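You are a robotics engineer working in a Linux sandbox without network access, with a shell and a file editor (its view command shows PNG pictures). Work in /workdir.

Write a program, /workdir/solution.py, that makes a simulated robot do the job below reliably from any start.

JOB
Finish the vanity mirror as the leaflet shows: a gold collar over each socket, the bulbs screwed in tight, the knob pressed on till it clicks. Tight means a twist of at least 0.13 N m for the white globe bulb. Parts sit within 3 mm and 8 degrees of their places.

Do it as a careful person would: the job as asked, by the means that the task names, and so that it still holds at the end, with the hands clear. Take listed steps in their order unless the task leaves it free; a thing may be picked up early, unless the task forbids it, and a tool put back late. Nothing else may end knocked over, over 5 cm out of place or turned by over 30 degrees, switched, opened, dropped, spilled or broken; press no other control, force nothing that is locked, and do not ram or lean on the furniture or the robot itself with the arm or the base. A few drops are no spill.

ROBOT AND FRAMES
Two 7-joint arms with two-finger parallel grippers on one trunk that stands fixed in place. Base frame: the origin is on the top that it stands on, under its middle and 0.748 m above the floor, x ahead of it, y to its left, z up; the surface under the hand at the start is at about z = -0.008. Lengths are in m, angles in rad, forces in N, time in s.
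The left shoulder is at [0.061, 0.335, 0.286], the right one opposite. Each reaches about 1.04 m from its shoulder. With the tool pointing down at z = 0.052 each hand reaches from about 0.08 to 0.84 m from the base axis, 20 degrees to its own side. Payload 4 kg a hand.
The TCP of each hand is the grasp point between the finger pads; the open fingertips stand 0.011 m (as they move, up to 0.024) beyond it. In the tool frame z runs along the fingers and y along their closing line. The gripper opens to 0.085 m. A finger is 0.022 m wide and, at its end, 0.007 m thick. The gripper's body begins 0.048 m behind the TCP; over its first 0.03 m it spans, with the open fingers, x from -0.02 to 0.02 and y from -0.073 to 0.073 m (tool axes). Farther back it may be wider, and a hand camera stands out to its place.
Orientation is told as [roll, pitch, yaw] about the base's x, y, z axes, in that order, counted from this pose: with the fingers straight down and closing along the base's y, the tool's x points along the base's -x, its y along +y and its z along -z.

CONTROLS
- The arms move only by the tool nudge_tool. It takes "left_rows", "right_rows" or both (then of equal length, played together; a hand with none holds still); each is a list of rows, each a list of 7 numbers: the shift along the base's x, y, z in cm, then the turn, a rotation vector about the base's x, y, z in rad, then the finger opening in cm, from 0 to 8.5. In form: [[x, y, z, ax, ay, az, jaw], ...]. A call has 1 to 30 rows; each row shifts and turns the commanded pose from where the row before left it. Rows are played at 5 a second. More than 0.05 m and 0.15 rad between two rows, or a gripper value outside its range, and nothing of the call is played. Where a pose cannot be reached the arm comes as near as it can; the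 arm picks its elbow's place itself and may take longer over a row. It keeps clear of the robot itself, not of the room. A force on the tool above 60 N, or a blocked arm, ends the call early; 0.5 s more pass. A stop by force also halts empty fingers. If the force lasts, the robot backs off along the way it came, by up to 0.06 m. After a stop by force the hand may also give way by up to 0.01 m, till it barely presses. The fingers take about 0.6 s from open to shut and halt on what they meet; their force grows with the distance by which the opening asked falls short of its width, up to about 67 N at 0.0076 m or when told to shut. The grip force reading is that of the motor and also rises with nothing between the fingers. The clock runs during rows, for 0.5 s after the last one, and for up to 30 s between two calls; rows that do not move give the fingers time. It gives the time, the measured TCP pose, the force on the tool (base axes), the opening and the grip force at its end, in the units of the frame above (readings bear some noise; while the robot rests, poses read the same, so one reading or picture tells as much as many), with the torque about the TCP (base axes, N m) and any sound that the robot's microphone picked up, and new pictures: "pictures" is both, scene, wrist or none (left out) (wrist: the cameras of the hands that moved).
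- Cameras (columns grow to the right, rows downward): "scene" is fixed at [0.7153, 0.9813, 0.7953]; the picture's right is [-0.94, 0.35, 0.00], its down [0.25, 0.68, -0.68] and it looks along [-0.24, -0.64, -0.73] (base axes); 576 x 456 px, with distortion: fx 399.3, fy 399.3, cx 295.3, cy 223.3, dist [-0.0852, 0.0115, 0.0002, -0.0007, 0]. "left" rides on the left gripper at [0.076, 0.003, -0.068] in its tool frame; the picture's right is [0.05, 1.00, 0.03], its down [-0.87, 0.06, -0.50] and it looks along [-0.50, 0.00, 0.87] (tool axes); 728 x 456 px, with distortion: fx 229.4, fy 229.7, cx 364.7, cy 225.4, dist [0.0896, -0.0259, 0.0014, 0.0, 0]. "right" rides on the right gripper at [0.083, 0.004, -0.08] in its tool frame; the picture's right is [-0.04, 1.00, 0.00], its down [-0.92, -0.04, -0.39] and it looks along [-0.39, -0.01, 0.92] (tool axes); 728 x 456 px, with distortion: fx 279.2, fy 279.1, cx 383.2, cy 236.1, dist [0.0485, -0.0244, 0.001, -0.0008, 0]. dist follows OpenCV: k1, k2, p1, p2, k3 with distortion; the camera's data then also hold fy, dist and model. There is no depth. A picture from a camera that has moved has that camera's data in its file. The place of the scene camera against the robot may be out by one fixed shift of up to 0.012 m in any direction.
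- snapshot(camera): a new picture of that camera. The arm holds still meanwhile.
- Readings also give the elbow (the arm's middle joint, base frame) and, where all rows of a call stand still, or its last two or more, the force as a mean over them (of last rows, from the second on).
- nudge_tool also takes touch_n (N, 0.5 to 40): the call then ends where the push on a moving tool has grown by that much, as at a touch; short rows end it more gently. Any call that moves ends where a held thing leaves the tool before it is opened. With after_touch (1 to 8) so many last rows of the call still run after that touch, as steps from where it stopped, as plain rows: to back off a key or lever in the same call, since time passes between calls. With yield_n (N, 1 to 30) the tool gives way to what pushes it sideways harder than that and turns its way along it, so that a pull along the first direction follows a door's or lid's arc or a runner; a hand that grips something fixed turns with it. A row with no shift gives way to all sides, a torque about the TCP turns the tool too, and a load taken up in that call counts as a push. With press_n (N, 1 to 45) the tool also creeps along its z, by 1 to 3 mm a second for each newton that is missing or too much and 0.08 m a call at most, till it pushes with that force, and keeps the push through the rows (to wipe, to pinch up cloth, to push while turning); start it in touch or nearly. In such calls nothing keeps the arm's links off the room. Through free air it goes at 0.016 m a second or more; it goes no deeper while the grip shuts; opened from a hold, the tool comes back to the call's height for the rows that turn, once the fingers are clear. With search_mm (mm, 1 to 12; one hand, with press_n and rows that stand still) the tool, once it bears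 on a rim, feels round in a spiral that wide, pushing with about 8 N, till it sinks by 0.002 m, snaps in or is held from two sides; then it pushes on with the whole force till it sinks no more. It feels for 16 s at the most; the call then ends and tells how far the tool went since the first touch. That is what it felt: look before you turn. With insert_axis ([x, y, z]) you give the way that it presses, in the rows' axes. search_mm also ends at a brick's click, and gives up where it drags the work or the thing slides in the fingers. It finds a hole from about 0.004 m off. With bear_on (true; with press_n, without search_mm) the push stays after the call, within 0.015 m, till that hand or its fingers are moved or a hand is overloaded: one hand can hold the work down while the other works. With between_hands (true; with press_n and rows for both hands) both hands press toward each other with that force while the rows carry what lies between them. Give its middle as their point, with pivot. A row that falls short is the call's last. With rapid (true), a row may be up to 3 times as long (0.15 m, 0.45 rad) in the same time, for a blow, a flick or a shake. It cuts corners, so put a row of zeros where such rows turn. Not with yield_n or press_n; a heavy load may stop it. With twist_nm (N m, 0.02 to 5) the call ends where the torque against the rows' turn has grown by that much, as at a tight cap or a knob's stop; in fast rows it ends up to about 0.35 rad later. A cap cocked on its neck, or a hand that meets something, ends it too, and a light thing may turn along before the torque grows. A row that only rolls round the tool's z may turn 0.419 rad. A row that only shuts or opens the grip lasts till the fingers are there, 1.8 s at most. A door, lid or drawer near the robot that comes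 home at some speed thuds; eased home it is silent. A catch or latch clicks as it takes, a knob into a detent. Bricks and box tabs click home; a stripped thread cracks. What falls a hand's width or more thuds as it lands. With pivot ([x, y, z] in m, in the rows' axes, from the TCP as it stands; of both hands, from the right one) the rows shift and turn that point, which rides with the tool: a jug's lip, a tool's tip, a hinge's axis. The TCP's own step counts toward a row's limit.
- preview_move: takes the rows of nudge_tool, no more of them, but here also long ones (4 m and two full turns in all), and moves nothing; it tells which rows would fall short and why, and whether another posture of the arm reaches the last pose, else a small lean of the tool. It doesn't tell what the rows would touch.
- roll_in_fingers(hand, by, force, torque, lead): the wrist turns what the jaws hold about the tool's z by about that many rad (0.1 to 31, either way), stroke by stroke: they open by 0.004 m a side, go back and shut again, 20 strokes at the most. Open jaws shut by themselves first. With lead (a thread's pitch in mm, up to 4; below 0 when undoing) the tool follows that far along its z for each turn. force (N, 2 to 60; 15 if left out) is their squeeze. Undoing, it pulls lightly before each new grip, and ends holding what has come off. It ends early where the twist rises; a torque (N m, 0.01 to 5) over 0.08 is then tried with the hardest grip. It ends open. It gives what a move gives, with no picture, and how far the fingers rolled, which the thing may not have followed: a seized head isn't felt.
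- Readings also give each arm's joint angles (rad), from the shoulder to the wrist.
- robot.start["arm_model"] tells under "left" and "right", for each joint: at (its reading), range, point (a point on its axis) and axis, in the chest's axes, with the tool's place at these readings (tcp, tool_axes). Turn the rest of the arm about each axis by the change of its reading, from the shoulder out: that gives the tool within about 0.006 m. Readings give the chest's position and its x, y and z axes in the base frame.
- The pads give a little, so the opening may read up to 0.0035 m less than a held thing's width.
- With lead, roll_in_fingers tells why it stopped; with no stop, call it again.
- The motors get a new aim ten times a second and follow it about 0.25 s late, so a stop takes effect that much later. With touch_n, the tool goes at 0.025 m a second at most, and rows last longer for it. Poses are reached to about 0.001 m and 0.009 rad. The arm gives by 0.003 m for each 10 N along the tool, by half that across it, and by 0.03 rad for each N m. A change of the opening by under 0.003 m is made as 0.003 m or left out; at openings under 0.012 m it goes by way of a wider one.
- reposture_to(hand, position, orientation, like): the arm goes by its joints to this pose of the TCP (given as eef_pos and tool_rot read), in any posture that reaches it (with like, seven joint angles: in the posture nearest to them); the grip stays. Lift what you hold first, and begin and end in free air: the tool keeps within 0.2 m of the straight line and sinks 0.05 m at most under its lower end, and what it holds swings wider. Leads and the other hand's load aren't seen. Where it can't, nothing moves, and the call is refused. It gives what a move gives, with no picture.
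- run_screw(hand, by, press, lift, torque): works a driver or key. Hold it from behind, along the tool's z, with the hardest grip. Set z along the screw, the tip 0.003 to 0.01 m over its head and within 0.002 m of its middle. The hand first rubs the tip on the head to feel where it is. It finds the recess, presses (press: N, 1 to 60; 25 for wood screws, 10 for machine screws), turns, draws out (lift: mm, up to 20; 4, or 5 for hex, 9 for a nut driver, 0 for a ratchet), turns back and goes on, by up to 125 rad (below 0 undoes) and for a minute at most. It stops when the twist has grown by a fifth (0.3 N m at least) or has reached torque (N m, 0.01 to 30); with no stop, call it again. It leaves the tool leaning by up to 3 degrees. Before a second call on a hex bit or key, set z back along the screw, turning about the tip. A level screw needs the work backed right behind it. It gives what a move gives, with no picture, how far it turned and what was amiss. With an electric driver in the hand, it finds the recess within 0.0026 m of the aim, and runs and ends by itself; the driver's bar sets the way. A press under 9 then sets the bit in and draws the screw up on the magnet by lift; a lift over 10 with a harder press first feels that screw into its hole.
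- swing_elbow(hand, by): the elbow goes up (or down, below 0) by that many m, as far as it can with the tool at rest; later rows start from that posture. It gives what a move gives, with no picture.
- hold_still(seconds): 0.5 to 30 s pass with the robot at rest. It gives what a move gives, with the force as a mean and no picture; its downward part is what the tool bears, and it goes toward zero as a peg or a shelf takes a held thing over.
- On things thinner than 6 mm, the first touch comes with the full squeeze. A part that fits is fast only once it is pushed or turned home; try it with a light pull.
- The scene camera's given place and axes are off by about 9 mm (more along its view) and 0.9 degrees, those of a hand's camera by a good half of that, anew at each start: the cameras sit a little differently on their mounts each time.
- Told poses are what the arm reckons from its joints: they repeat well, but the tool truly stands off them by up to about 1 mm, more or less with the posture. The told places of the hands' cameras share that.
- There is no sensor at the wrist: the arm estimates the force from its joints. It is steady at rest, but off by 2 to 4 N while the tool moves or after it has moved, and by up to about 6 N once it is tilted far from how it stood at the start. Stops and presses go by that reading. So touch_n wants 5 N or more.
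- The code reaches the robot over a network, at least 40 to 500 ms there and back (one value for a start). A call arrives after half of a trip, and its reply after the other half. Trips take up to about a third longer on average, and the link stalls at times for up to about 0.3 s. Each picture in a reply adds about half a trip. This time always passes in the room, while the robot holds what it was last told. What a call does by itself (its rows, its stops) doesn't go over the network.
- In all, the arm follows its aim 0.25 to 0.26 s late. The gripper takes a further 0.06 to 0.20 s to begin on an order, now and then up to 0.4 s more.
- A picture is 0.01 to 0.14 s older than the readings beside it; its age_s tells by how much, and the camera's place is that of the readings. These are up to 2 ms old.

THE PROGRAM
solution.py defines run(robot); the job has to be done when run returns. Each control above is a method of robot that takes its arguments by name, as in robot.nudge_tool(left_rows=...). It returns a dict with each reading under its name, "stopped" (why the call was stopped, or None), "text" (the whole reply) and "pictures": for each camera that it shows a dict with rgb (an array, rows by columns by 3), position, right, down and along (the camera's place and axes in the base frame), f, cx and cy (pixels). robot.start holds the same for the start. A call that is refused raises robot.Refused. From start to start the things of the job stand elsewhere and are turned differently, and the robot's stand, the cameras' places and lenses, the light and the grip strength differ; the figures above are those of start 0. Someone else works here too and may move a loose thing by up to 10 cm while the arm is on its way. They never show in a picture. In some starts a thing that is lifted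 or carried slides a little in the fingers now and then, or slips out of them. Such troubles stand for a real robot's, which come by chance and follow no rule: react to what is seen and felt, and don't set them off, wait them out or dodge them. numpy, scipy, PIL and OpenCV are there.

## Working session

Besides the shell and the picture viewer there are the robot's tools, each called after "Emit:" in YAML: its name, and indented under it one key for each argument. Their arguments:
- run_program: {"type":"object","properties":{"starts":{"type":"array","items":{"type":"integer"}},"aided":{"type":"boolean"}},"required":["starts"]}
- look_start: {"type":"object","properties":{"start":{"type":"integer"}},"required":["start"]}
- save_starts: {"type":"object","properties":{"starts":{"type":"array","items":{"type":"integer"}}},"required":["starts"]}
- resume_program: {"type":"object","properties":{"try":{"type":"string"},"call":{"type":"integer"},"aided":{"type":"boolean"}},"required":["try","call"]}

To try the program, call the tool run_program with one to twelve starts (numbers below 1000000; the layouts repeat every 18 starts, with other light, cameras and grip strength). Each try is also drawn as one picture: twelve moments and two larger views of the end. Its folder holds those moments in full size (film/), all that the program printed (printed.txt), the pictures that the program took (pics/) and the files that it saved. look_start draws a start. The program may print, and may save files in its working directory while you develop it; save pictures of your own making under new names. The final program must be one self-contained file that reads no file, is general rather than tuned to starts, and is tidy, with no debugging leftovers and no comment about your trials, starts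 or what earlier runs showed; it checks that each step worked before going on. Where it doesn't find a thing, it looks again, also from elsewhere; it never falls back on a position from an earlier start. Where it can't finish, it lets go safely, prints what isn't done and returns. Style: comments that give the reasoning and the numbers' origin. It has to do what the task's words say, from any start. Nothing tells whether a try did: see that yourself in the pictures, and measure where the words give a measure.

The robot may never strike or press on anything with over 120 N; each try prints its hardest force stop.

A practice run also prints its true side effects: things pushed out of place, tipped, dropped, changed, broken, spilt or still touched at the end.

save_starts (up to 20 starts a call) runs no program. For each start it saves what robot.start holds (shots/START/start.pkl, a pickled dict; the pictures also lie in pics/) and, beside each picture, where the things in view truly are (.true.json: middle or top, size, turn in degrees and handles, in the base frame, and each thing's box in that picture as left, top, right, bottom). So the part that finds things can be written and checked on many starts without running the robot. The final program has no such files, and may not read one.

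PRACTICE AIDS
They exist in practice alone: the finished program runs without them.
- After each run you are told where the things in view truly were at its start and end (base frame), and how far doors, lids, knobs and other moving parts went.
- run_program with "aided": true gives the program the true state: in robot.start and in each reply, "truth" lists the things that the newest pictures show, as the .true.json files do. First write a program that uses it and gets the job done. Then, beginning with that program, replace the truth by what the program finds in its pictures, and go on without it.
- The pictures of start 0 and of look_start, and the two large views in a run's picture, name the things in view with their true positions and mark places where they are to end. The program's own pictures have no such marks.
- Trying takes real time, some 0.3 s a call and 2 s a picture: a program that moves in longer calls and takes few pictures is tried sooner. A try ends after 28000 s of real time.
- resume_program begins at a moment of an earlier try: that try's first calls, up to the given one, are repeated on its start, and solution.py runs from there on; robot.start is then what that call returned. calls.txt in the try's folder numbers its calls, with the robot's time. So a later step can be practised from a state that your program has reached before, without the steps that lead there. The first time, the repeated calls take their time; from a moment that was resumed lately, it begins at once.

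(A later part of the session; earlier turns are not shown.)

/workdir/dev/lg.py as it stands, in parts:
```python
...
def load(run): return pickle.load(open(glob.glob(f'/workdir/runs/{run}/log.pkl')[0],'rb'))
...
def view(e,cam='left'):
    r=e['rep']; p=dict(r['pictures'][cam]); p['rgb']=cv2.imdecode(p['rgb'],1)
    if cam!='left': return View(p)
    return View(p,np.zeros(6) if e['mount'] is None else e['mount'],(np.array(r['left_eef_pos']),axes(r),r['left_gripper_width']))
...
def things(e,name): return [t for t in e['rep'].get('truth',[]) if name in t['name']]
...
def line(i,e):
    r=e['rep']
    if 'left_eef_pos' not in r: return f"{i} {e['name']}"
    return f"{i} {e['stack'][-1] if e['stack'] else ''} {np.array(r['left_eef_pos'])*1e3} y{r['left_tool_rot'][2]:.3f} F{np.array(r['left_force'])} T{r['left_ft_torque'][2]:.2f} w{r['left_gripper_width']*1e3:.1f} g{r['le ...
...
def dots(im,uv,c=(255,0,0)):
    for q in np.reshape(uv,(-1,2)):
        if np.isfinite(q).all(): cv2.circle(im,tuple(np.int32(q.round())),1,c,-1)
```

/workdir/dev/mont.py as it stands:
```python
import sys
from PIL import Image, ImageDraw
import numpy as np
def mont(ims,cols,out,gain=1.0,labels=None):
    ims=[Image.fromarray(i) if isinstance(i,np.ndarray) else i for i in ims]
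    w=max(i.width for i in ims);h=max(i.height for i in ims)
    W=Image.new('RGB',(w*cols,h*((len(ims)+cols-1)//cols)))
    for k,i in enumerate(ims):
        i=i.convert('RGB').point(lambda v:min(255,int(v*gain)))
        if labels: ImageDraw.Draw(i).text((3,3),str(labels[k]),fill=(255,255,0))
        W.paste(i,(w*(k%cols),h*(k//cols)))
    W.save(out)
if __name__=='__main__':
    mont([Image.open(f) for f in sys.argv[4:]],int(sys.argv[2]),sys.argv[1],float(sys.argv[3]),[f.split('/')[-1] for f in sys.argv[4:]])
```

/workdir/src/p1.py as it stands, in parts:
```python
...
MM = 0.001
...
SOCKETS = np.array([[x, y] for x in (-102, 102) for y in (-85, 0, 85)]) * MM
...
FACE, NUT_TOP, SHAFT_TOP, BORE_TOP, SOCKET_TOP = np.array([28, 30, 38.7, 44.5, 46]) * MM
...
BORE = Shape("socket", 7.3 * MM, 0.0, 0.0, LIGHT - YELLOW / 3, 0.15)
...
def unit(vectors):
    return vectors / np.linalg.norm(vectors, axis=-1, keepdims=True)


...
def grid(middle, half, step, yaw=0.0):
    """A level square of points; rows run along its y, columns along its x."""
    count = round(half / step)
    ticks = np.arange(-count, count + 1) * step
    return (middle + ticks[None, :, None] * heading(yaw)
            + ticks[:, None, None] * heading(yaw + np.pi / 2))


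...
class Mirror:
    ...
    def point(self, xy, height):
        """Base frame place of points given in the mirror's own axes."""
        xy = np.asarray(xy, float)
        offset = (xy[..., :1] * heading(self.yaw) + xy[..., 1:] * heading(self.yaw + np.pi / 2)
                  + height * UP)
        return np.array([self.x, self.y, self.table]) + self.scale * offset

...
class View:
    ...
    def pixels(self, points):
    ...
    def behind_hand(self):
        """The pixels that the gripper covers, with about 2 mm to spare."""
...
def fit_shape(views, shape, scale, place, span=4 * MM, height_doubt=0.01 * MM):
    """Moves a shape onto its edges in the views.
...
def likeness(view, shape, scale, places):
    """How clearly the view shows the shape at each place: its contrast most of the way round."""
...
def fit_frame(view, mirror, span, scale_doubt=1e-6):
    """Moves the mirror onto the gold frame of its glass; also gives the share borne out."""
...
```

```bash
cd /workdir && cat src/p3.py
```

```text
def clearance(pose, points, obstacles):
    """The least gap between points of the hand and obstacles: posts of x, y, top, radius."""
    points = pose.carrying(points)[:, None]
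    return np.maximum(apart(points, obstacles) - obstacles[:, 3],
                      points[..., 2] - obstacles[:, 2]).min(initial=1.0)


def posts(tops, radius):
    tops = np.reshape(tops, (-1, 3))
    return np.c_[tops, np.full(len(tops), radius)]


# ---------------------------------------------------------------------------------- the job

YAWS = np.radians(np.arange(-400, 60, 5))
LEANS = np.linspace(-0.45, 0.45, 19)


class Job:
    def __init__(self, robot):
        self.robot = robot
        self.arm = Arm(robot)
        self.mirror = None
        self.camera = (self.arm.view().eye - self.arm.tcp) @ self.arm.axes      # tool's axes
        self.loose = {COLLAR: [], KNOB: [], BULB: []}       # where parts were last seen
        self.seated = set()                                 # (shape, socket) that are on
        self.hang = 0.03                                    # how far things stand under the TCP

    # What is where

    def seat(self, shape, socket):
        """Where the middle of a part belongs."""
        if shape is KNOB:
            return self.mirror.point(SHAFT, NUT_TOP + KNOB.half_height)
        height = GLOBE_LOOSE if shape is BULB else FACE + COLLAR.half_height
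        return self.mirror.point(SOCKETS[socket], height)

    def obstacles(self, but=None):
        """The mirror and all known parts as posts, leaving out what stands at but."""
        scale = self.mirror.scale
        parts = [(shape, place) for shape, places in self.loose.items() for place in places]
        parts += [(shape, self.seat(shape, socket)) for shape, socket in self.seated]
        things = [posts(place + shape.half_height * scale * UP, shape.radius * scale)
                  for shape, place in parts if but is None or apart(place, but) > 15 * MM]
        face = np.mgrid[-120:121:15, -110:111:13.75].reshape(2, -1).T * MM
        return np.vstack(things + [posts(self.mirror.point(face, FACE), 11 * MM * scale),
                                   posts(self.mirror.point(SOCKETS, SOCKET_TOP), 11 * MM * scale)])

    def hand_points(self, opening):
        """The corners of fingers, links and camera that would touch first, in the tool's axes."""
        tip, pad = fingertip(opening), opening / 2
        fingers = [[x * half, side * (pad + out), tip - back]
                   for half, out, back in np.array([[11, -1, 0], [11, 2, 0], [11, 5, 0], [11, 7, 0],
                                                    [13, 15, 19], [18, 28, 42]]) * MM
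                   for x in np.linspace(-1, 1, 7) for side in (-1, 1)]
        return np.vstack([fingers, grid(self.camera + 0.02 * UP, 0.03, 0.015).reshape(-1, 3)])

    # Getting about

    def choose(self, poses, lift=0.0, opening=None, obstacles=None):
        """The reachable pose with room enough and the least lean and turning, and its room."""
        def cost(pose):
            return 8 * MM * abs(pose.lean) + 0.3 * MM * abs(pose.yaw - self.arm.aim.yaw)

        enough = 5 * MM
        best, best_score, best_room = None, -np.inf, 0.0
        for pose in sorted(poses, key=cost):
            if enough - cost(pose) <= best_score:
                break
            if pose.reachable() and pose.shifted(lift * UP).reachable():
                room = enough
                if obstacles is not None:
                    room = min(room, clearance(pose, self.hand_points(opening), obstacles))
                if room - cost(pose) > best_score:
                    best, best_score, best_room = pose, room - cost(pose), room
        if best is None:
            raise Setback("out of reach")
        return best, best_room

    def travel(self, goal, look=False):
        """Goes to a pose by way of a height at which fingers and load pass over everything."""
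        safe = self.obstacles()[:, 2].max() + 12 * MM + self.hang if self.mirror else 0.0
        corners = [pose.at_height(safe) for pose in (self.arm.aim, goal) if pose.tcp[2] < safe]
        self.arm.move(*(pose.within_reach() for pose in corners), goal, look=look)
        self.arm.take_stock()

    def look_at(self, place, distance, yaws=YAWS, leans=LEANS):
        """A view with place in the middle of what the fingers leave free of the picture."""
        point = self.camera + distance * unit(np.array([-0.15, 0, 1]))
        pose, _ = self.choose([Pose.putting(point, place, yaw, lean)
                               for yaw in yaws for lean in leans])
        self.travel(pose, look=True)
        return self.arm.view()

    def overviews(self, place):
        """Views from high up and two sides; each shows the table 0.4 m to left and right."""
        for turn in (1.2, 2.8):
            yield self.look_at(place, 0.38, [bearing(place) - turn])

    # Finding the mirror

    def first_views(self):
        yield self.arm.view()
        yield View(self.robot.snapshot(camera="scene")["pictures"]["scene"])
        for angle in (0.3, 1.0, -0.3):
            yield from self.overviews(SHOULDER * [1, 1, 0] + 0.48 * heading(angle))

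    def find_mirror(self):
        middle = np.array([*SHOULDER[:2], TABLE_GUESS]) + 0.4 * heading(0.0)
        for view in self.first_views():
            guess, score = spot_mirror(view, middle, 0.6, 1.0)
            if score > 0.12 and self.measure_mirror(guess.point((0, 0), 0)):
                return
        raise Setback("the mirror was not found")

    def measure_mirror(self, middle):
        """Calibrates on the mirror that seems to lie at middle, and notes the parts round it."""
        views = list(self.overviews(middle + FACE * UP))
        guess, score = spot_mirror(views[-1], middle, 0.35, 1.0)
        if score < 0.12:
            return False
        guess, _ = fit_frame(views[-1], guess, 16 * MM, 0.1)
        face = guess.point((0, 0), SOCKET_TOP)
        for turn, lean in ((2.8, 0.45), (4.4, 0.45), (4.4, 0), (2.8, 0), (1.2, 0), (1.2, 0.45)):
            views.append(self.look_at(face, 0.22, [bearing(face) - turn], LEANS[LEANS >= lean]))
        result = calibrate(views, guess)
        if result is None:
            return False
        self.mirror, self.arm.mount = result
        self.camera = (self.arm.view().eye - self.arm.tcp) @ self.arm.axes
        self.note_parts(views[:2], face, 0.5)
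        return True

    def track_mirror(self, view):
        """Follows the mirror, which slides at a touch; gives the bores that the view shows."""
        mirror, share = fit_frame(view, self.mirror, 8 * MM)
        if share < 0.3:
            mirror = self.mirror
        empty = [socket for socket in range(6) if (BULB, socket) not in self.seated]
        bores = find_bores(view, mirror, empty, 8 * MM)
        if bores:
            seen = np.array(list(bores.values()))
            model = mirror.point(SOCKETS[list(bores)], BORE_TOP)
            a, b = model - model.mean(0), seen - seen.mean(0)
            mirror = replace(mirror, yaw=mirror.yaw + np.arctan2(np.cross(a, b)[:, 2].sum(),
                                                                 (a * b).sum() + 1e-9))
            dx, dy, _ = (seen - mirror.point(SOCKETS[list(bores)], BORE_TOP)).mean(0)
            mirror = replace(mirror, x=mirror.x + dx, y=mirror.y + dy)
        self.mirror = mirror
        return bores

    def survey(self):
        """Finds the mirror and the loose parts anew."""
        middle = self.mirror.point((0, 0), 0)
        views = list(self.overviews(middle))
        guess, score = max((spot_mirror(view, middle, 0.4, self.mirror.scale) for view in views),
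                           key=lambda pair: pair[1])
        if score > 0.08:
            self.mirror, _ = fit_frame(views[-1], guess, 12 * MM)
            self.track_mirror(views[-1])
        self.note_parts(views, middle, 0.5)

    # Finding parts

    def resting_places(self, shape, middle, half):
        """A grid of the places round middle where such a part could lie."""
        places = grid(middle, half, 2 * MM)
        ground = np.where(self.mirror.covers(places), FACE, TRAY_FLOOR)
        height = GLOBE_IN_TRAY if shape is BULB else ground + shape.half_height
        places[..., 2] = self.mirror.level(height)
        return places

    def note_parts(self, views, middle, radius):
        """Replaces what is known of the loose parts round middle by what the views show."""
        scale = self.mirror.scale
        for shape, known in self.loose.items():
            places = self.resting_places(shape, middle, radius)
            found = [pair for view in views for pair in find_shapes(view, shape, scale, places)]
            unseen = [place for place in known if apart(place, middle) > radius or all(
                np.isnan(likeness(view, shape, scale, place[None])[0]) for view in views)]
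            taken = [self.seat(*part) for part in self.seated]
            fresh = []
            for place in [place for _, place in sorted(found, key=lambda p: -p[0])] + unseen:
                if all(apart(place, other) > 1.5 * shape.radius for other in fresh + taken):
                    fresh.append(place)
            count = (1 if shape is KNOB else 6) - sum(part[0] is shape for part in self.seated)
            self.loose[shape] = fresh[:count]

    # Picking up

    def grasps(self, shape, place, opening, gap=2 * MM):
        """Poses that hold the part: a globe in the pads' middle, others to gap over the ground."""
        for lean in LEANS:
            if shape is BULB:
                point, goal = 10 * MM * UP, place
            else:
                point = fingertip(opening) * UP
                goal = place + UP * (gap + 11 * MM * abs(np.sin(lean))
                                     - shape.half_height * self.mirror.scale)
            yield from (Pose.putting(point, goal, yaw, lean) for yaw in YAWS)

    def pick(self, shape):
        """Grips the handiest loose part of this shape; gives its place in the tool's axes."""
        arm, scale = self.arm, self.mirror.scale
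        width = 2 * shape.radius * scale
        opening = width + (10 * MM if shape is BULB else 7 * MM)
        if not self.loose[shape]:
            raise Setback(f"no loose {shape.name} is in sight")
        place = min(self.loose[shape], key=lambda place: abs(apart(place, SHOULDER) - 0.5))
        above = self.look_at(place, 0.2)
        self.note_parts([above], place, 0.12)
        if not self.loose[shape]:
            raise Setback(f"the {shape.name} is gone")
        place = min(self.loose[shape], key=lambda other: apart(other, place))

        obstacles = self.obstacles(but=place)
        if shape is not BULB:
            parts = [(other, spot) for other, spots in self.loose.items() for spot in spots]
            ledges = find_ledges(above, np.array([*place[:2], self.mirror.level(TRAY_RIM)]),
                                 parts, scale)
            obstacles = np.vstack([obstacles, posts(ledges, 0.0)])
        obstacles = obstacles[apart(obstacles, place) < 0.15]
        grasp, room = self.choose(self.grasps(shape, place, opening), 0.1, opening, obstacles)

        arm.opening = opening
        self.travel(grasp.shifted((shape.half_height + 22 * MM) * UP), look=True)
        near = arm.view()
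        found, share = fit_shape([above, near], shape, scale, place, 3 * MM, 5 * MM)
        if share < 0.55 or not likeness(near, shape, scale, found[None])[0] > shape.contrast:
            raise Setback(f"the {shape.name} is not where it was seen")
        if abs(found[2] - place[2]) < 2.2 * MM:
            found, _ = fit_shape([near], shape, scale, place, 3 * MM)
        grasp = grasp.shifted(found - place)
        if arm.move(grasp.at_height(arm.aim.tcp[2] - 5 * MM), grasp, step=3 * MM, touch_n=6):
            raise Setback(f"the fingers met something beside the {shape.name}")
        arm.grip(width - 8 * MM, look=True)
        if abs(arm.width - width + MM) > 2.5 * MM:
            raise Setback(f"the fingers did not close on the {shape.name}")
        self.loose[shape] = [other for other in self.loose[shape] if other is not place]
        return (found - arm.tcp) @ arm.axes * [1, 0, 1]

    # Putting on

    def put_on(self, shape, socket, held):
        """Carries the held part to its seat and lowers it on by touch."""
        arm, scale = self.arm, self.mirror.scale
        width = 2 * shape.radius * scale
        foot = scale * (STEM if shape is BULB else shape.half_height)
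        self.hang = held[2] + foot
        seat = self.seat(shape, socket)
        inward = unit((self.mirror.point((0, 0), 0) - seat) * [1, 1, 0])
        yaws = [yaw for yaw in YAWS if -heading(yaw) @ inward > 0.6]
        pose, _ = self.choose([Pose.putting(held, seat, yaw, arm.aim.lean) for yaw in yaws],
                              0.06, width + 8 * MM, self.obstacles(but=seat))
        entry = self.mirror.level(SHAFT_TOP if shape is KNOB else SOCKET_TOP) + foot - seat[2]
        arm.move(arm.aim.shifted(25 * MM * UP), step=8 * MM)
        self.travel(pose.shifted((entry + 45 * MM) * UP), look=True)
        if arm.width < width - 4 * MM:
            raise Setback(f"the {shape.name} slipped out of the fingers")
        view = arm.view()
        bores = self.track_mirror(view)
        if not bores or shape is not KNOB and socket not in bores:
            raise Setback("the socket is not where it was seen")
        seat = self.seat(shape, socket)
        if shape is not KNOB:
            seat[:2] = bores[socket][:2]
        held = self.find_held(view, shape, held)
        pose = Pose.putting(held, seat, pose.yaw, pose.lean)
        stride = {COLLAR: 1.2 * MM, KNOB: 0.7 * MM, BULB: 2.5 * MM}[shape]
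        for offset in np.vstack([np.zeros(3), ring(6), 2 * ring(10)]) * stride:
            goal = pose.shifted(offset)
            arm.move(goal.shifted((entry + 3 * MM) * UP), step=15 * MM)
            arm.move(goal.shifted((entry + 2 * MM) * UP), goal.shifted(MM * UP),
                     step=1.5 * MM, touch_n=6)
            if arm.tcp[2] - goal.tcp[2] < 3.5 * MM:
                break
        else:
            raise Setback(f"the {shape.name} does not go on")
        arm.grip(width + 8 * MM)
        self.hang = 0.03
        self.seated.add((shape, socket))

    def find_held(self, view, shape, held):
        tcp, tool, _ = view.hand
        place, share = fit_shape([view], shape, self.mirror.scale, tcp + tool @ held, 3 * MM)
        return (place - tcp) @ tool if share > 0.25 else held

    def check_seated(self, shape, socket):
        self.arm.move(self.arm.aim.shifted(0.05 * UP), look=True)
        view = self.arm.view()
        self.track_mirror(view)
        seat = self.seat(shape, socket)
        place, share = fit_shape([view], shape, self.mirror.scale, seat)
        if share < 0.5 or apart(place, seat) > 2.5 * MM:
            self.seated.discard((shape, socket))
            raise Setback(f"the {shape.name} does not sit right")
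        return place

    def press_knob(self):
        arm = self.arm
        top = self.seat(KNOB, None) + KNOB.half_height * self.mirror.scale * UP
        pose, _ = self.choose([Pose.putting(fingertip(0) * UP, top, yaw) for yaw in YAWS])
        arm.grip(0.0)
        self.travel(pose.shifted(15 * MM * UP))
        arm.move(pose.shifted(-2 * MM * UP), step=1.5 * MM, touch_n=6)
        while "heard" not in arm.reply and arm.push < 48:
            arm.move(arm.aim.shifted(-2 * MM * UP), step=MM)
            if arm.tcp[2] < pose.tcp[2] - 8 * MM:
                break
        clicked = "heard" in arm.reply
        arm.move(pose.shifted(15 * MM * UP), step=10 * MM)
        if not clicked:
            raise Setback("the knob did not click")

    def bear_down(self, force):
        """Presses on what the hand holds or touches; arm and pads give 1 mm for 2 to 3 N."""
        for _ in range(4):
            missing = force - self.arm.push
            if missing < 3:
                break
            self.arm.move(self.arm.aim.shifted(-missing / 2.8 * MM * UP), step=3 * MM)

    def turn_in(self, angle, rate, **options):
        """Turns the held bulb clockwise, following its thread down."""
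        aim = self.arm.aim
        sink = angle / (2 * np.pi) * PITCH * self.mirror.scale
        return self.arm.move(replace(aim, yaw=aim.yaw - angle).shifted(-sink * UP), turn=rate,
                             **options)

    def screw_in(self, socket):
        arm, scale = self.arm, self.mirror.scale
        width = 2 * BULB.radius * scale
        globe = self.check_seated(BULB, socket)
        pose = Pose.putting(10 * MM * UP, globe, bearing(globe) - 0.7)
        arm.opening = width + 10 * MM
        arm.move(pose.at_height(arm.aim.tcp[2]))
        arm.take_stock()
        arm.move(pose, step=4 * MM, touch_n=8)
        for stroke in range(4):
            arm.grip(width - 6 * MM)
            self.turn_in(18.6 / 4, 0.4)
            arm.grip(width + 10 * MM)
            arm.move(replace(arm.aim, yaw=pose.yaw), turn=0.4)
        arm.grip(0.0)
        level = arm.aim.tcp[2]
        for _ in range(8):
            self.bear_down(24)
            if self.turn_in(0.4, 0.015, twist_nm=0.3, look=True):
                self.bear_down(24)
                for _ in range(5):
                    self.turn_in(0.012, 0.015)
                    if arm.twist > 0.4:
                        arm.move(replace(arm.aim, yaw=arm.aim.yaw + 0.02))
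                        arm.move(arm.aim.at_height(arm.tcp[2]), step=3 * MM)
                        arm.grip(width + 10 * MM)
                        arm.move(arm.aim.shifted(0.05 * UP), look=True)
                        return
        arm.move(arm.aim.at_height(level), step=3 * MM)
        raise Setback("the bulb does not get tight")

    def fit(self, shape, socket):
        if (shape, socket) not in self.seated:
            self.put_on(shape, socket, self.pick(shape))
        if shape is BULB:
            self.screw_in(socket)
        else:
            self.check_seated(shape, socket)
        if shape is KNOB:
            self.press_knob()

    def recover(self):
        self.arm.grip(self.arm.width + 7 * MM)
        self.hang = 0.03
        self.survey()

    def finish(self):
        self.find_mirror()
        steps = [(COLLAR, s) for s in range(6)] + [(KNOB, None)] + [(BULB, s) for s in range(6)]
        for shape, socket in steps:
            for _ in range(3):
                try:
                    self.fit(shape, socket)
                    break
                except Setback as setback:
                    print(setback)
                    self.recover()
        self.survey()


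def run(robot):
    Job(robot).finish()
```

```bash
cd /workdir && ls runs/013_start5 && cat runs/013_start5/dbg.txt | cut -c1-200
```

```text
calls.txt
dbg.txt
film
film.png
log.pkl
pics
printed.txt
solution.py
9    measure_mirror [587.3 450.2  -8. ] -> True t=25
9   find_mirror -> None t=25
10     choose generator 0.1 0.04207 arr -> ['[655.8 668.   19.2] y-2.79 l0.00', 0.002269] t=31
13    pick collar -> [-0.5 -0.  15.6] t=41
13     choose .. 0.06 0.04307 arr -> ['[609.8 579.9  42.7] y-3.93 l0.00', 0.001746] t=41
15     find_held V collar [-0.5 -0.  15.6] -> [-1.3 -0.  15.6] t=46
18    put_on collar 0 [-0.5 -0.  15.6] -> None t=52
19    check_seated collar 0 -> [610.1 579.8  27.1] t=54
19   fit collar 0 -> None t=54
20     choose generator 0.1 0.04207 arr -> ['[745.2 548.1  19.7] y-3.49 l0.05', 0.0003729] t=56
22    ! ['pick'] stopped in row 12 (left hand): the force on the tool changed by as much as was asked; the commanded pose now lies on the row's line, as far along as the tool got None [] [-0.7, 0.7, 2
22 SETBACK ['finish', 'fit', 'pick'] the fingers met something beside the collar
25    survey -> None t=73
25   recover -> None t=73
26     choose generator 0.1 0.04207 arr -> ['[745.3 546.5  19.7] y-2.18 l0.05', 0.0005044] t=79
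29    pick collar -> [ 0.1 -0.  16.7] t=87
29     choose .. 0.06 0.04307 arr -> ['[667.9 521.6  43.8] y-4.63 l0.05', 0.002323] t=87
31     find_held V collar [ 0.1 -0.  16.7] -> [-0.2 -0.1 16.7] t=94
34    put_on collar 1 [ 0.1 -0.  16.7] -> None t=100
35    check_seated collar 1 -> [668.  520.2  27.1] t=102
35   fit collar 1 -> None t=102
36     choose generator 0.1 0.04207 arr -> ['[726.7 607.3  20.2] y-3.84 l0.10', 0.001302] t=104
39    pick collar -> [ 0.1 -0.  17.5] t=111
39     choose .. 0.06 0.04307 arr -> ['[727.7 462.   44.5] y-5.32 l0.10', 0.002552] t=111
41 SETBACK ['finish', 'fit', 'put_on'] the socket is not where it was seen
45    survey -> None t=130
45   recover -> None t=130
46     choose generator 0.1 0.04207 arr -> ['[726.1 460.5  43.1] y-2.62 l0.00', 0.002] t=136
49    pick collar -> [-0.3 -0.  16.6] t=143
49     choose .. 0.06 0.04307 arr -> ['[726.4 460.7  43.7] y-0.79 l0.00', 0.002705] t=143
51     find_held V collar [-0.3 -0.  16.6] -> [-1.1  0.  16.6] t=149
54    put_on collar 2 [-0.3 -0.  16.6] -> None t=155
55    check_seated collar 2 -> [726.3 460.1  27.1] t=157
55   fit collar 2 -> None t=157
56     choose generator 0.1 0.04207 arr -> ['[694.  702.6  20.2] y-3.05 l0.10', 0.003034] t=160
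59    pick collar -> [ 0.3  0.  17.5] t=168
59     choose .. 0.06 0.04307 arr -> ['[463.6 439.3  44.6] y-3.05 l0.10', 0.002566] t=168
61 SETBACK ['finish', 'fit', 'put_on'] the socket is not where it was seen
64    survey -> None t=183
64   recover -> None t=183
65     choose generator 0.1 0.04207 arr -> ['[466.  438.8  43.1] y-2.62 l0.00', 0.002] t=189
68    pick collar -> [-0.5  0.  16.3] t=196
68     choose .. 0.06 0.04307 arr -> ['[466.2 440.   43.4] y-2.62 l0.00', 0.002406] t=196
70     find_held V collar [-0.5  0.  16.3] -> [-1.3 -0.5 16.3] t=199
73    put_on collar 3 [-0.5  0.  16.3] -> None t=205
74    check_seated collar 3 -> [466.5 439.6  27.1] t=207
74   fit collar 3 -> None t=207
75     choose generator 0.1 0.04207 arr -> ['[749.2 663.1  20.9] y-3.05 l0.20', 0.0007606] t=210
78    pick collar -> [ 0.6  0.  18.5] t=218
78     choose .. 0.06 0.04307 arr -> ['[520.4 378.8  45.1] y-3.05 l0.20', 0.002397] t=218
80 SETBACK ['finish', 'fit', 'put_on'] the socket is not where it was seen
83    survey -> None t=233
83   recover -> None t=233
84     choose generator 0.1 0.04207 arr -> ['[525.  378.7  43.1] y-2.62 l0.00', 0.002] t=239
87    pick collar -> [-0.8 -0.  15.8] t=246
87     choose .. 0.06 0.04307 arr -> ['[525.1 380.2  42.9] y-2.62 l0.00', 0.001905] t=246
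89     find_held V collar [-0.8 -0.  15.8] -> [-1.3 -0.2 15.8] t=250
92    put_on collar 4 [-0.8 -0.  15.8] -> None t=256
93    check_seated collar 4 -> [525.2 379.9  27.1] t=257
93   fit collar 4 -> None t=257
94     choose generator 0.1 0.04207 arr -> ['[798.7 574.2  21.5] y-3.40 l0.30', 0.002318] t=261
97    pick collar -> [ 0.4 -0.  20.1] t=268
97     choose .. 0.06 0.04307 arr -> ['[578.2 316.   46.2] y-2.53 l0.30', 0.002937] t=268
99 SETBACK ['finish', 'fit', 'put_on'] the socket is not where it was seen
102    survey -> None t=282
102   recover -> None t=282
103     choose generator 0.1 0.04207 arr -> ['[583.1 320.3  43.1] y-3.14 l0.00', 0.000274] t=288
106    pick collar -> [-0.5 -0.  16.7] t=296
106     choose .. 0.06 0.04307 arr -> ['[583.7 320.3  43.8] y-2.53 l0.00', -0.008909] t=296
108     find_held V collar [-0.5 -0.  16.7] -> [-0.2 -0.8 16.7] t=300
111    put_on collar 5 [-0.5 -0.  16.7] -> None t=306
112    check_seated collar 5 -> [583.6 320.4  27.1] t=307
112   fit collar 5 -> None t=307
113 SETBACK ['finish', 'fit', 'pick'] the knob is gone
116    survey -> None t=318
116   recover -> None t=318
116 SETBACK ['finish', 'fit', 'pick'] no loose knob is in sight
119    survey -> None t=330
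119   recover -> None t=330
119 SETBACK ['finish', 'fit', 'pick'] no loose knob is in sight
122    survey -> None t=342
122   recover -> None t=342
123     choose generator 0.1 0.05 arr -> ['[476.3 243.3  48.9] y-2.62 l0.00', 0.005] t=349
126    pick bulb -> [-0.4  0.  10.4] t=356
126     choose .. 0.06 0.048 arr -> ['[609.8 580.2  80.8] y-3.93 l0.00', 0.005] t=356
128 SETBACK ['finish', 'fit', 'put_on'] the socket is not where it was seen
131    survey -> None t=373
131   recover -> None t=373
132     choose generator 0.1 0.05 arr -> ['[421.4 209.1  48.9] y-2.62 l0.00', 0.005] t=380
135    pick bulb -> [-0.5  0.  10.4] t=387
135     choose .. 0.06 0.048 arr -> ['[609.7 580.2  80.8] y-3.93 l0.00', 0.005] t=387
137 SETBACK ['finish', 'fit', 'put_on'] the socket is not where it was seen
140    survey -> None t=404
140   recover -> None t=404
141     choose generator 0.1 0.05 arr -> ['[547.1 550.7  48.9] y-2.53 l0.00', 0.005] t=410
143    ! ['pick'] stopped in row 16 (left hand): the force on the tool changed by as much as was asked; the commanded pose now lies on the row's line, as far along as the tool got None [] [0.6, 1.0, 3
143 SETBACK ['finish', 'fit', 'pick'] the fingers met something beside the bulb
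146    survey -> None t=425
146   recover -> None t=425
147     choose generator 0.1 0.05 arr -> ['[434.6 310.5  48.9] y-2.53 l0.00', 0.005] t=432
150    pick bulb -> [-0.1 -0.   8.8] t=439
150     choose .. 0.06 0.048 arr -> ['[675.3 532.1  79.2] y-4.63 l0.00', 0.005] t=439
152     find_held V bulb [-0.1 -0.   8.8] -> [-0.8 -0.1  8.7] t=445
154    ! ['put_on'] stopped in row 8 (left hand): the force on the tool changed by as much as was asked; the commanded pose now lies on the row's line, as far along as the tool got None [] [-1.7, 2.0,
155    put_on bulb 1 [-0.1 -0.   8.8] -> None t=450
156     check_seated bulb 1 -> [674.9 531.7  70.5] t=452
161     turn_in 4.65 0.4 -> False t=470
165     turn_in 4.65 0.4 -> False t=482
169     turn_in 4.65 0.4 -> False t=494
173     turn_in 4.65 0.4 -> False t=506
179     bear_down 24 -> None t=517
180    ! ['turn_in'] stopped in row 4 (left hand): the torque grew by the amount asked; the commanded pose is now the measured one None [] [1.4, 2.6, 2.9] -0.07
180     turn_in 0.4 0.015 -> True t=518
183     bear_down 24 -> None t=522
184     turn_in 0.012 0.015 -> False t=523
185     turn_in 0.012 0.015 -> False t=524
189    screw_in 1 -> None t=529
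189   fit bulb 1 -> None t=529
190     choose generator 0.1 0.05 arr -> ['[392.8 377.3  48.9] y-0.44 l0.00', 0.005] t=533
193    pick bulb -> [-0.1  0.   8.9] t=540
193     choose .. 0.06 0.048 arr -> ['[731.3 469.9  79.3] y-0.44 l0.00', 0.005] t=540
195 SETBACK ['finish', 'fit', 'put_on'] the socket is not where it was seen
198    survey -> None t=554
198   recover -> None t=554
199     choose generator 0.1 0.05 arr -> ['[574.8 579.5  48.9] y-2.53 l0.00', 0.005] t=559
202    pick bulb -> [-0.  -0.  10.3] t=566
202     choose .. 0.06 0.048 arr -> ['[717.5 459.9  80.7] y-1.05 l0.00', 0.005] t=566
204     find_held V bulb [-0.  -0.  10.3] -> [ 2.8  0.2 10.3] t=572
207    put_on bulb 2 [-0.  -0.  10.3] -> None t=577
208 SETBACK ['finish', 'fit', 'screw_in', 'check_seated'] the bulb does not sit right
211    survey -> None t=586
211   recover -> None t=586
212     choose generator 0.1 0.05 [[337.6 342.6  58.9  20. ]] -> ['[379.1 276.   48.9] y-2.53 l0.00', 0.005] t=593
215    pick bulb -> [-0.2  0.   9.8] t=601
215     choose .. 0.06 0.048 arr -> ['[717.4 460.3  80.2] y-1.05 l0.00', 0.005] t=601
217 SETBACK ['finish', 'fit', 'put_on'] the socket is not where it was seen
220    survey -> None t=614
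220   recover -> None t=614
221     choose generator 0.1 0.05 [] -> ['[337.8 342.5  48.9] y-2.53 l0.00', 0.005] t=621
224    pick bulb -> [ 0.4 -0.   9.6] t=629
224     choose .. 0.06 0.048 arr -> ['[459.3 503.5  80.1] y-2.53 l0.00', 0.005] t=629
226     find_held V bulb [ 0.4 -0.   9.6] -> [-0.7  0.2  9.6] t=634
228    ! ['put_on'] stopped in row 8 (left hand): the force on the tool changed by as much as was asked; the commanded pose now lies on the row's line, as far along as the tool got None [] [0.8, 1.4, 
229    put_on bulb 3 [ 0.4 -0.   9.6] -> None t=639
230     check_seated bulb 3 -> [459.9 503.3  70.5] t=640
234     turn_in 4.65 0.4 -> False t=653
238     turn_in 4.65 0.4 -> False t=665
242     turn_in 4.65 0.4 -> False t=677
246     turn_in 4.65 0.4 -> False t=688
251     bear_down 24 -> None t=698
252    ! ['turn_in'] stopped in row 4 (left hand): the torque grew by the amount asked; the commanded pose is now the measured one None [] [0.4, 2.1, 2.0] 0.01
252     turn_in 0.4 0.015 -> True t=700
254     bear_down 24 -> None t=702
255     turn_in 0.012 0.015 -> False t=703
256     turn_in 0.012 0.015 -> False t=704
260    screw_in 3 -> None t=710
260   fit bulb 3 -> None t=710
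260 SETBACK ['finish', 'fit', 'pick'] no loose bulb is in sight
263    survey -> None t=718
263   recover -> None t=718
264 SETBACK ['finish', 'fit', 'pick'] the bulb is gone
267    survey -> None t=732
267   recover -> None t=732
267 SETBACK ['finish', 'fit', 'pick'] no loose bulb is in sight
270    survey -> None t=743
270   recover -> None t=743
270 SETBACK ['finish', 'fit', 'pick'] no loose bulb is in sight
273    survey -> None t=755
273   recover -> None t=755
273 SETBACK ['finish', 'fit', 'pick'] no loose bulb is in sight
276    survey -> None t=766
276   recover -> None t=766
276 SETBACK ['finish', 'fit', 'pick'] no loose bulb is in sight
279    survey -> None t=778
279   recover -> None t=778
281   survey -> None t=788
281  finish -> None t=788
281 cpu 91.768099098
```

```bash
cd /workdir/dev && cat > a1.py <<'E'
from lg import *
L=load('013_start5')
ims=[]
for i,s in ((14,0),(40,2),(60,3),(79,4),(98,5),(127,0),(151,1),(194,2)):
    e=L[i]; v=view(e); m=Mirror(*e['mirror']); print(line(i,e))
    t=things(e,'pink')
    m2,sh=fit_frame(v,m,8*MM)
    print('  mirror',np.array([m.x,m.y])*1e3,np.degrees(m.yaw),'frame',np.array([m2.x,m2.y])*1e3,np.degrees(m2.yaw),sh,'true',[(x['centre'],x.get('turn',x.get('yaw'))) for x in t])
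    for mm in (m,m2):
        place=mm.point(SOCKETS[s],BORE_TOP); places=grid(place,8*MM,MM)
        score=np.nan_to_num(likeness(v,BORE,m.scale,places),nan=-1); at=np.unravel_index(score.argmax(),score.shape)
        p,share=fit_shape([v],BORE,m.scale,places[at],2*MM)
        print('   ',np.degrees(np.arccos(unit(v.eye-place)[2])),score[at],share,(p-place)*1e3)
    im=v.picture['rgb'].copy(); im[v.behind_hand()]//=2
    dots(im,v.pixels(m.point(SOCKETS,BORE_TOP)))
    ims.append(im)
print(t[0])
W=np.vstack([np.hstack(ims[i:i+2]) for i in range(0,8,2)])
cv2.imwrite('../v/a1.png',W[...,::-1])
E
python3 a1.py
```

```text
14 travel [609.  579.4 104.2] y2.361 F[-0.4  1.6  0.4] T0.00 w35.3 g66  
  mirror [596.4 450. ] 224.43266770676038 frame [596.4 448.6] 224.5233218807876 0.5625 true [([0.596, 0.449, 0.014], -136.0)]
    27.191546704723457 1.1713039 0.875 [-0.6 -0.3  0. ]
    26.939092050397324 1.2206613 0.875 [-0.4  1.2 -0. ]
40 travel [727.5 462.1 107.1] y0.960 F[-0.9  1.9  0.3] T-0.04 w35.3 g65  
  mirror [596.3 450. ] 224.40583768160124 frame [596.  450.2] 224.49237393449482 0.6875 true [([0.596, 0.449, 0.014], -136.0)]
    22.81515409368782 0.28540722 0.7291666666666666 [-0.  0.  0.]
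    22.884207802104566 0.29142827 0.7291666666666666 [ 0.3 -0.4  0. ]
60 travel [463.6 438.4 107.4] y-3.051 F[-0.1  2.4 -1.6] T0.07 w35.3 g66  
  mirror [596.  449.9] 224.35723138256472 frame [597.4 449.1] 224.426192018207 0.46875 true [([0.596, 0.449, 0.014], -136.0)]
    22.607129142185308 0.106281504 0.5625 [-0.4 -0.1 -0. ]
    22.20500935081379 0.13457535 0.5625 [-3.2  0.5  0. ]
79 travel [520.7 378.7 107. ] y-3.054 F[-0.4  2.7 -0.1] T-0.10 w35.3 g66  
  mirror [596.4 449.5] 224.44228679455952 frame [596.9 449.8] 224.23276313150333 0.7708333333333334 true [([0.596, 0.449, 0.014], -136.0)]
    18.673135095872635 -0.0994516 0.3333333333333333 [-6.7 -3.6 -0. ]
    18.579155650884907 -0.10709763 0.2916666666666667 [-6.8 -3.9 -0. ]
98 travel [577.5 316.5 109.2] y-2.528 F[ 0.7  1.7 -1.1] T-0.10 w35.3 g65  
  mirror [596.4 449.8] 224.48543538010094 frame [596.3 450.2] 224.56301928424386 1.0 true [([0.596, 0.449, 0.014], -135.0)]
    14.316085176222801 -0.044291515 0.4375 [ 1.2  9.6 -0. ]
    14.203539428437171 -0.036993027 0.4791666666666667 [ 0.9  9.1 -0. ]
127 travel [610.4 580.3 132.5] y2.360 F[-0.3  0.4  1.3] T-0.02 w38.1 g41  
  mirror [596.4 450.3] 224.42030580402562 frame [596.5 448.7] 224.64175413391325 0.5833333333333334 true [([0.596, 0.449, 0.014], -135.0)]
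    23.52110047085771 0.64443356 0.4583333333333333 [-3.7  1.3  0. ]
    23.302078384455346 0.637511 0.4375 [-3.4  2.8  0. ]
151 travel [674.9 532.2 130.7] y1.661 F[-0.9  0.2  0.8] T0.07 w38.1 g45  
  mirror [601.4 464. ] 222.68432721700358 frame [601.  463.3] 223.0719966498578 0.7395833333333334 true [([0.601, 0.463, 0.014], -137.0)]
    23.273483812550715 0.62707543 1.0 [-0.4 -0.4 -0. ]
    23.257349654224868 0.5750463 1.0 [ 0.5 -0.2 -0. ]
194 travel [730.9 470.1 131.9] y-0.434 F[-0.4  1.3  1.7] T-0.02 w38.5 g49  
  mirror [600.8 463.2] 222.76157165334172 frame [602.5 462. ] 222.40708271630055 0.2916666666666667 true [([0.588, 0.481, 0.014], -150.0)]
    23.432372434786902 -0.044134513 0.6041666666666666 [8.7 3.6 0. ]
    24.109350858518468 -0.036706705 0.4583333333333333 [6.7 6.  0. ]
{'name': 'pink vanity mirror', 'centre': [0.588, 0.481, 0.014], 'size': [0.256, 0.236, 0.045], 'yaw': -150.0, 'tilt': 0, 'foot_top_z': [-0.009, 0.036]}
```

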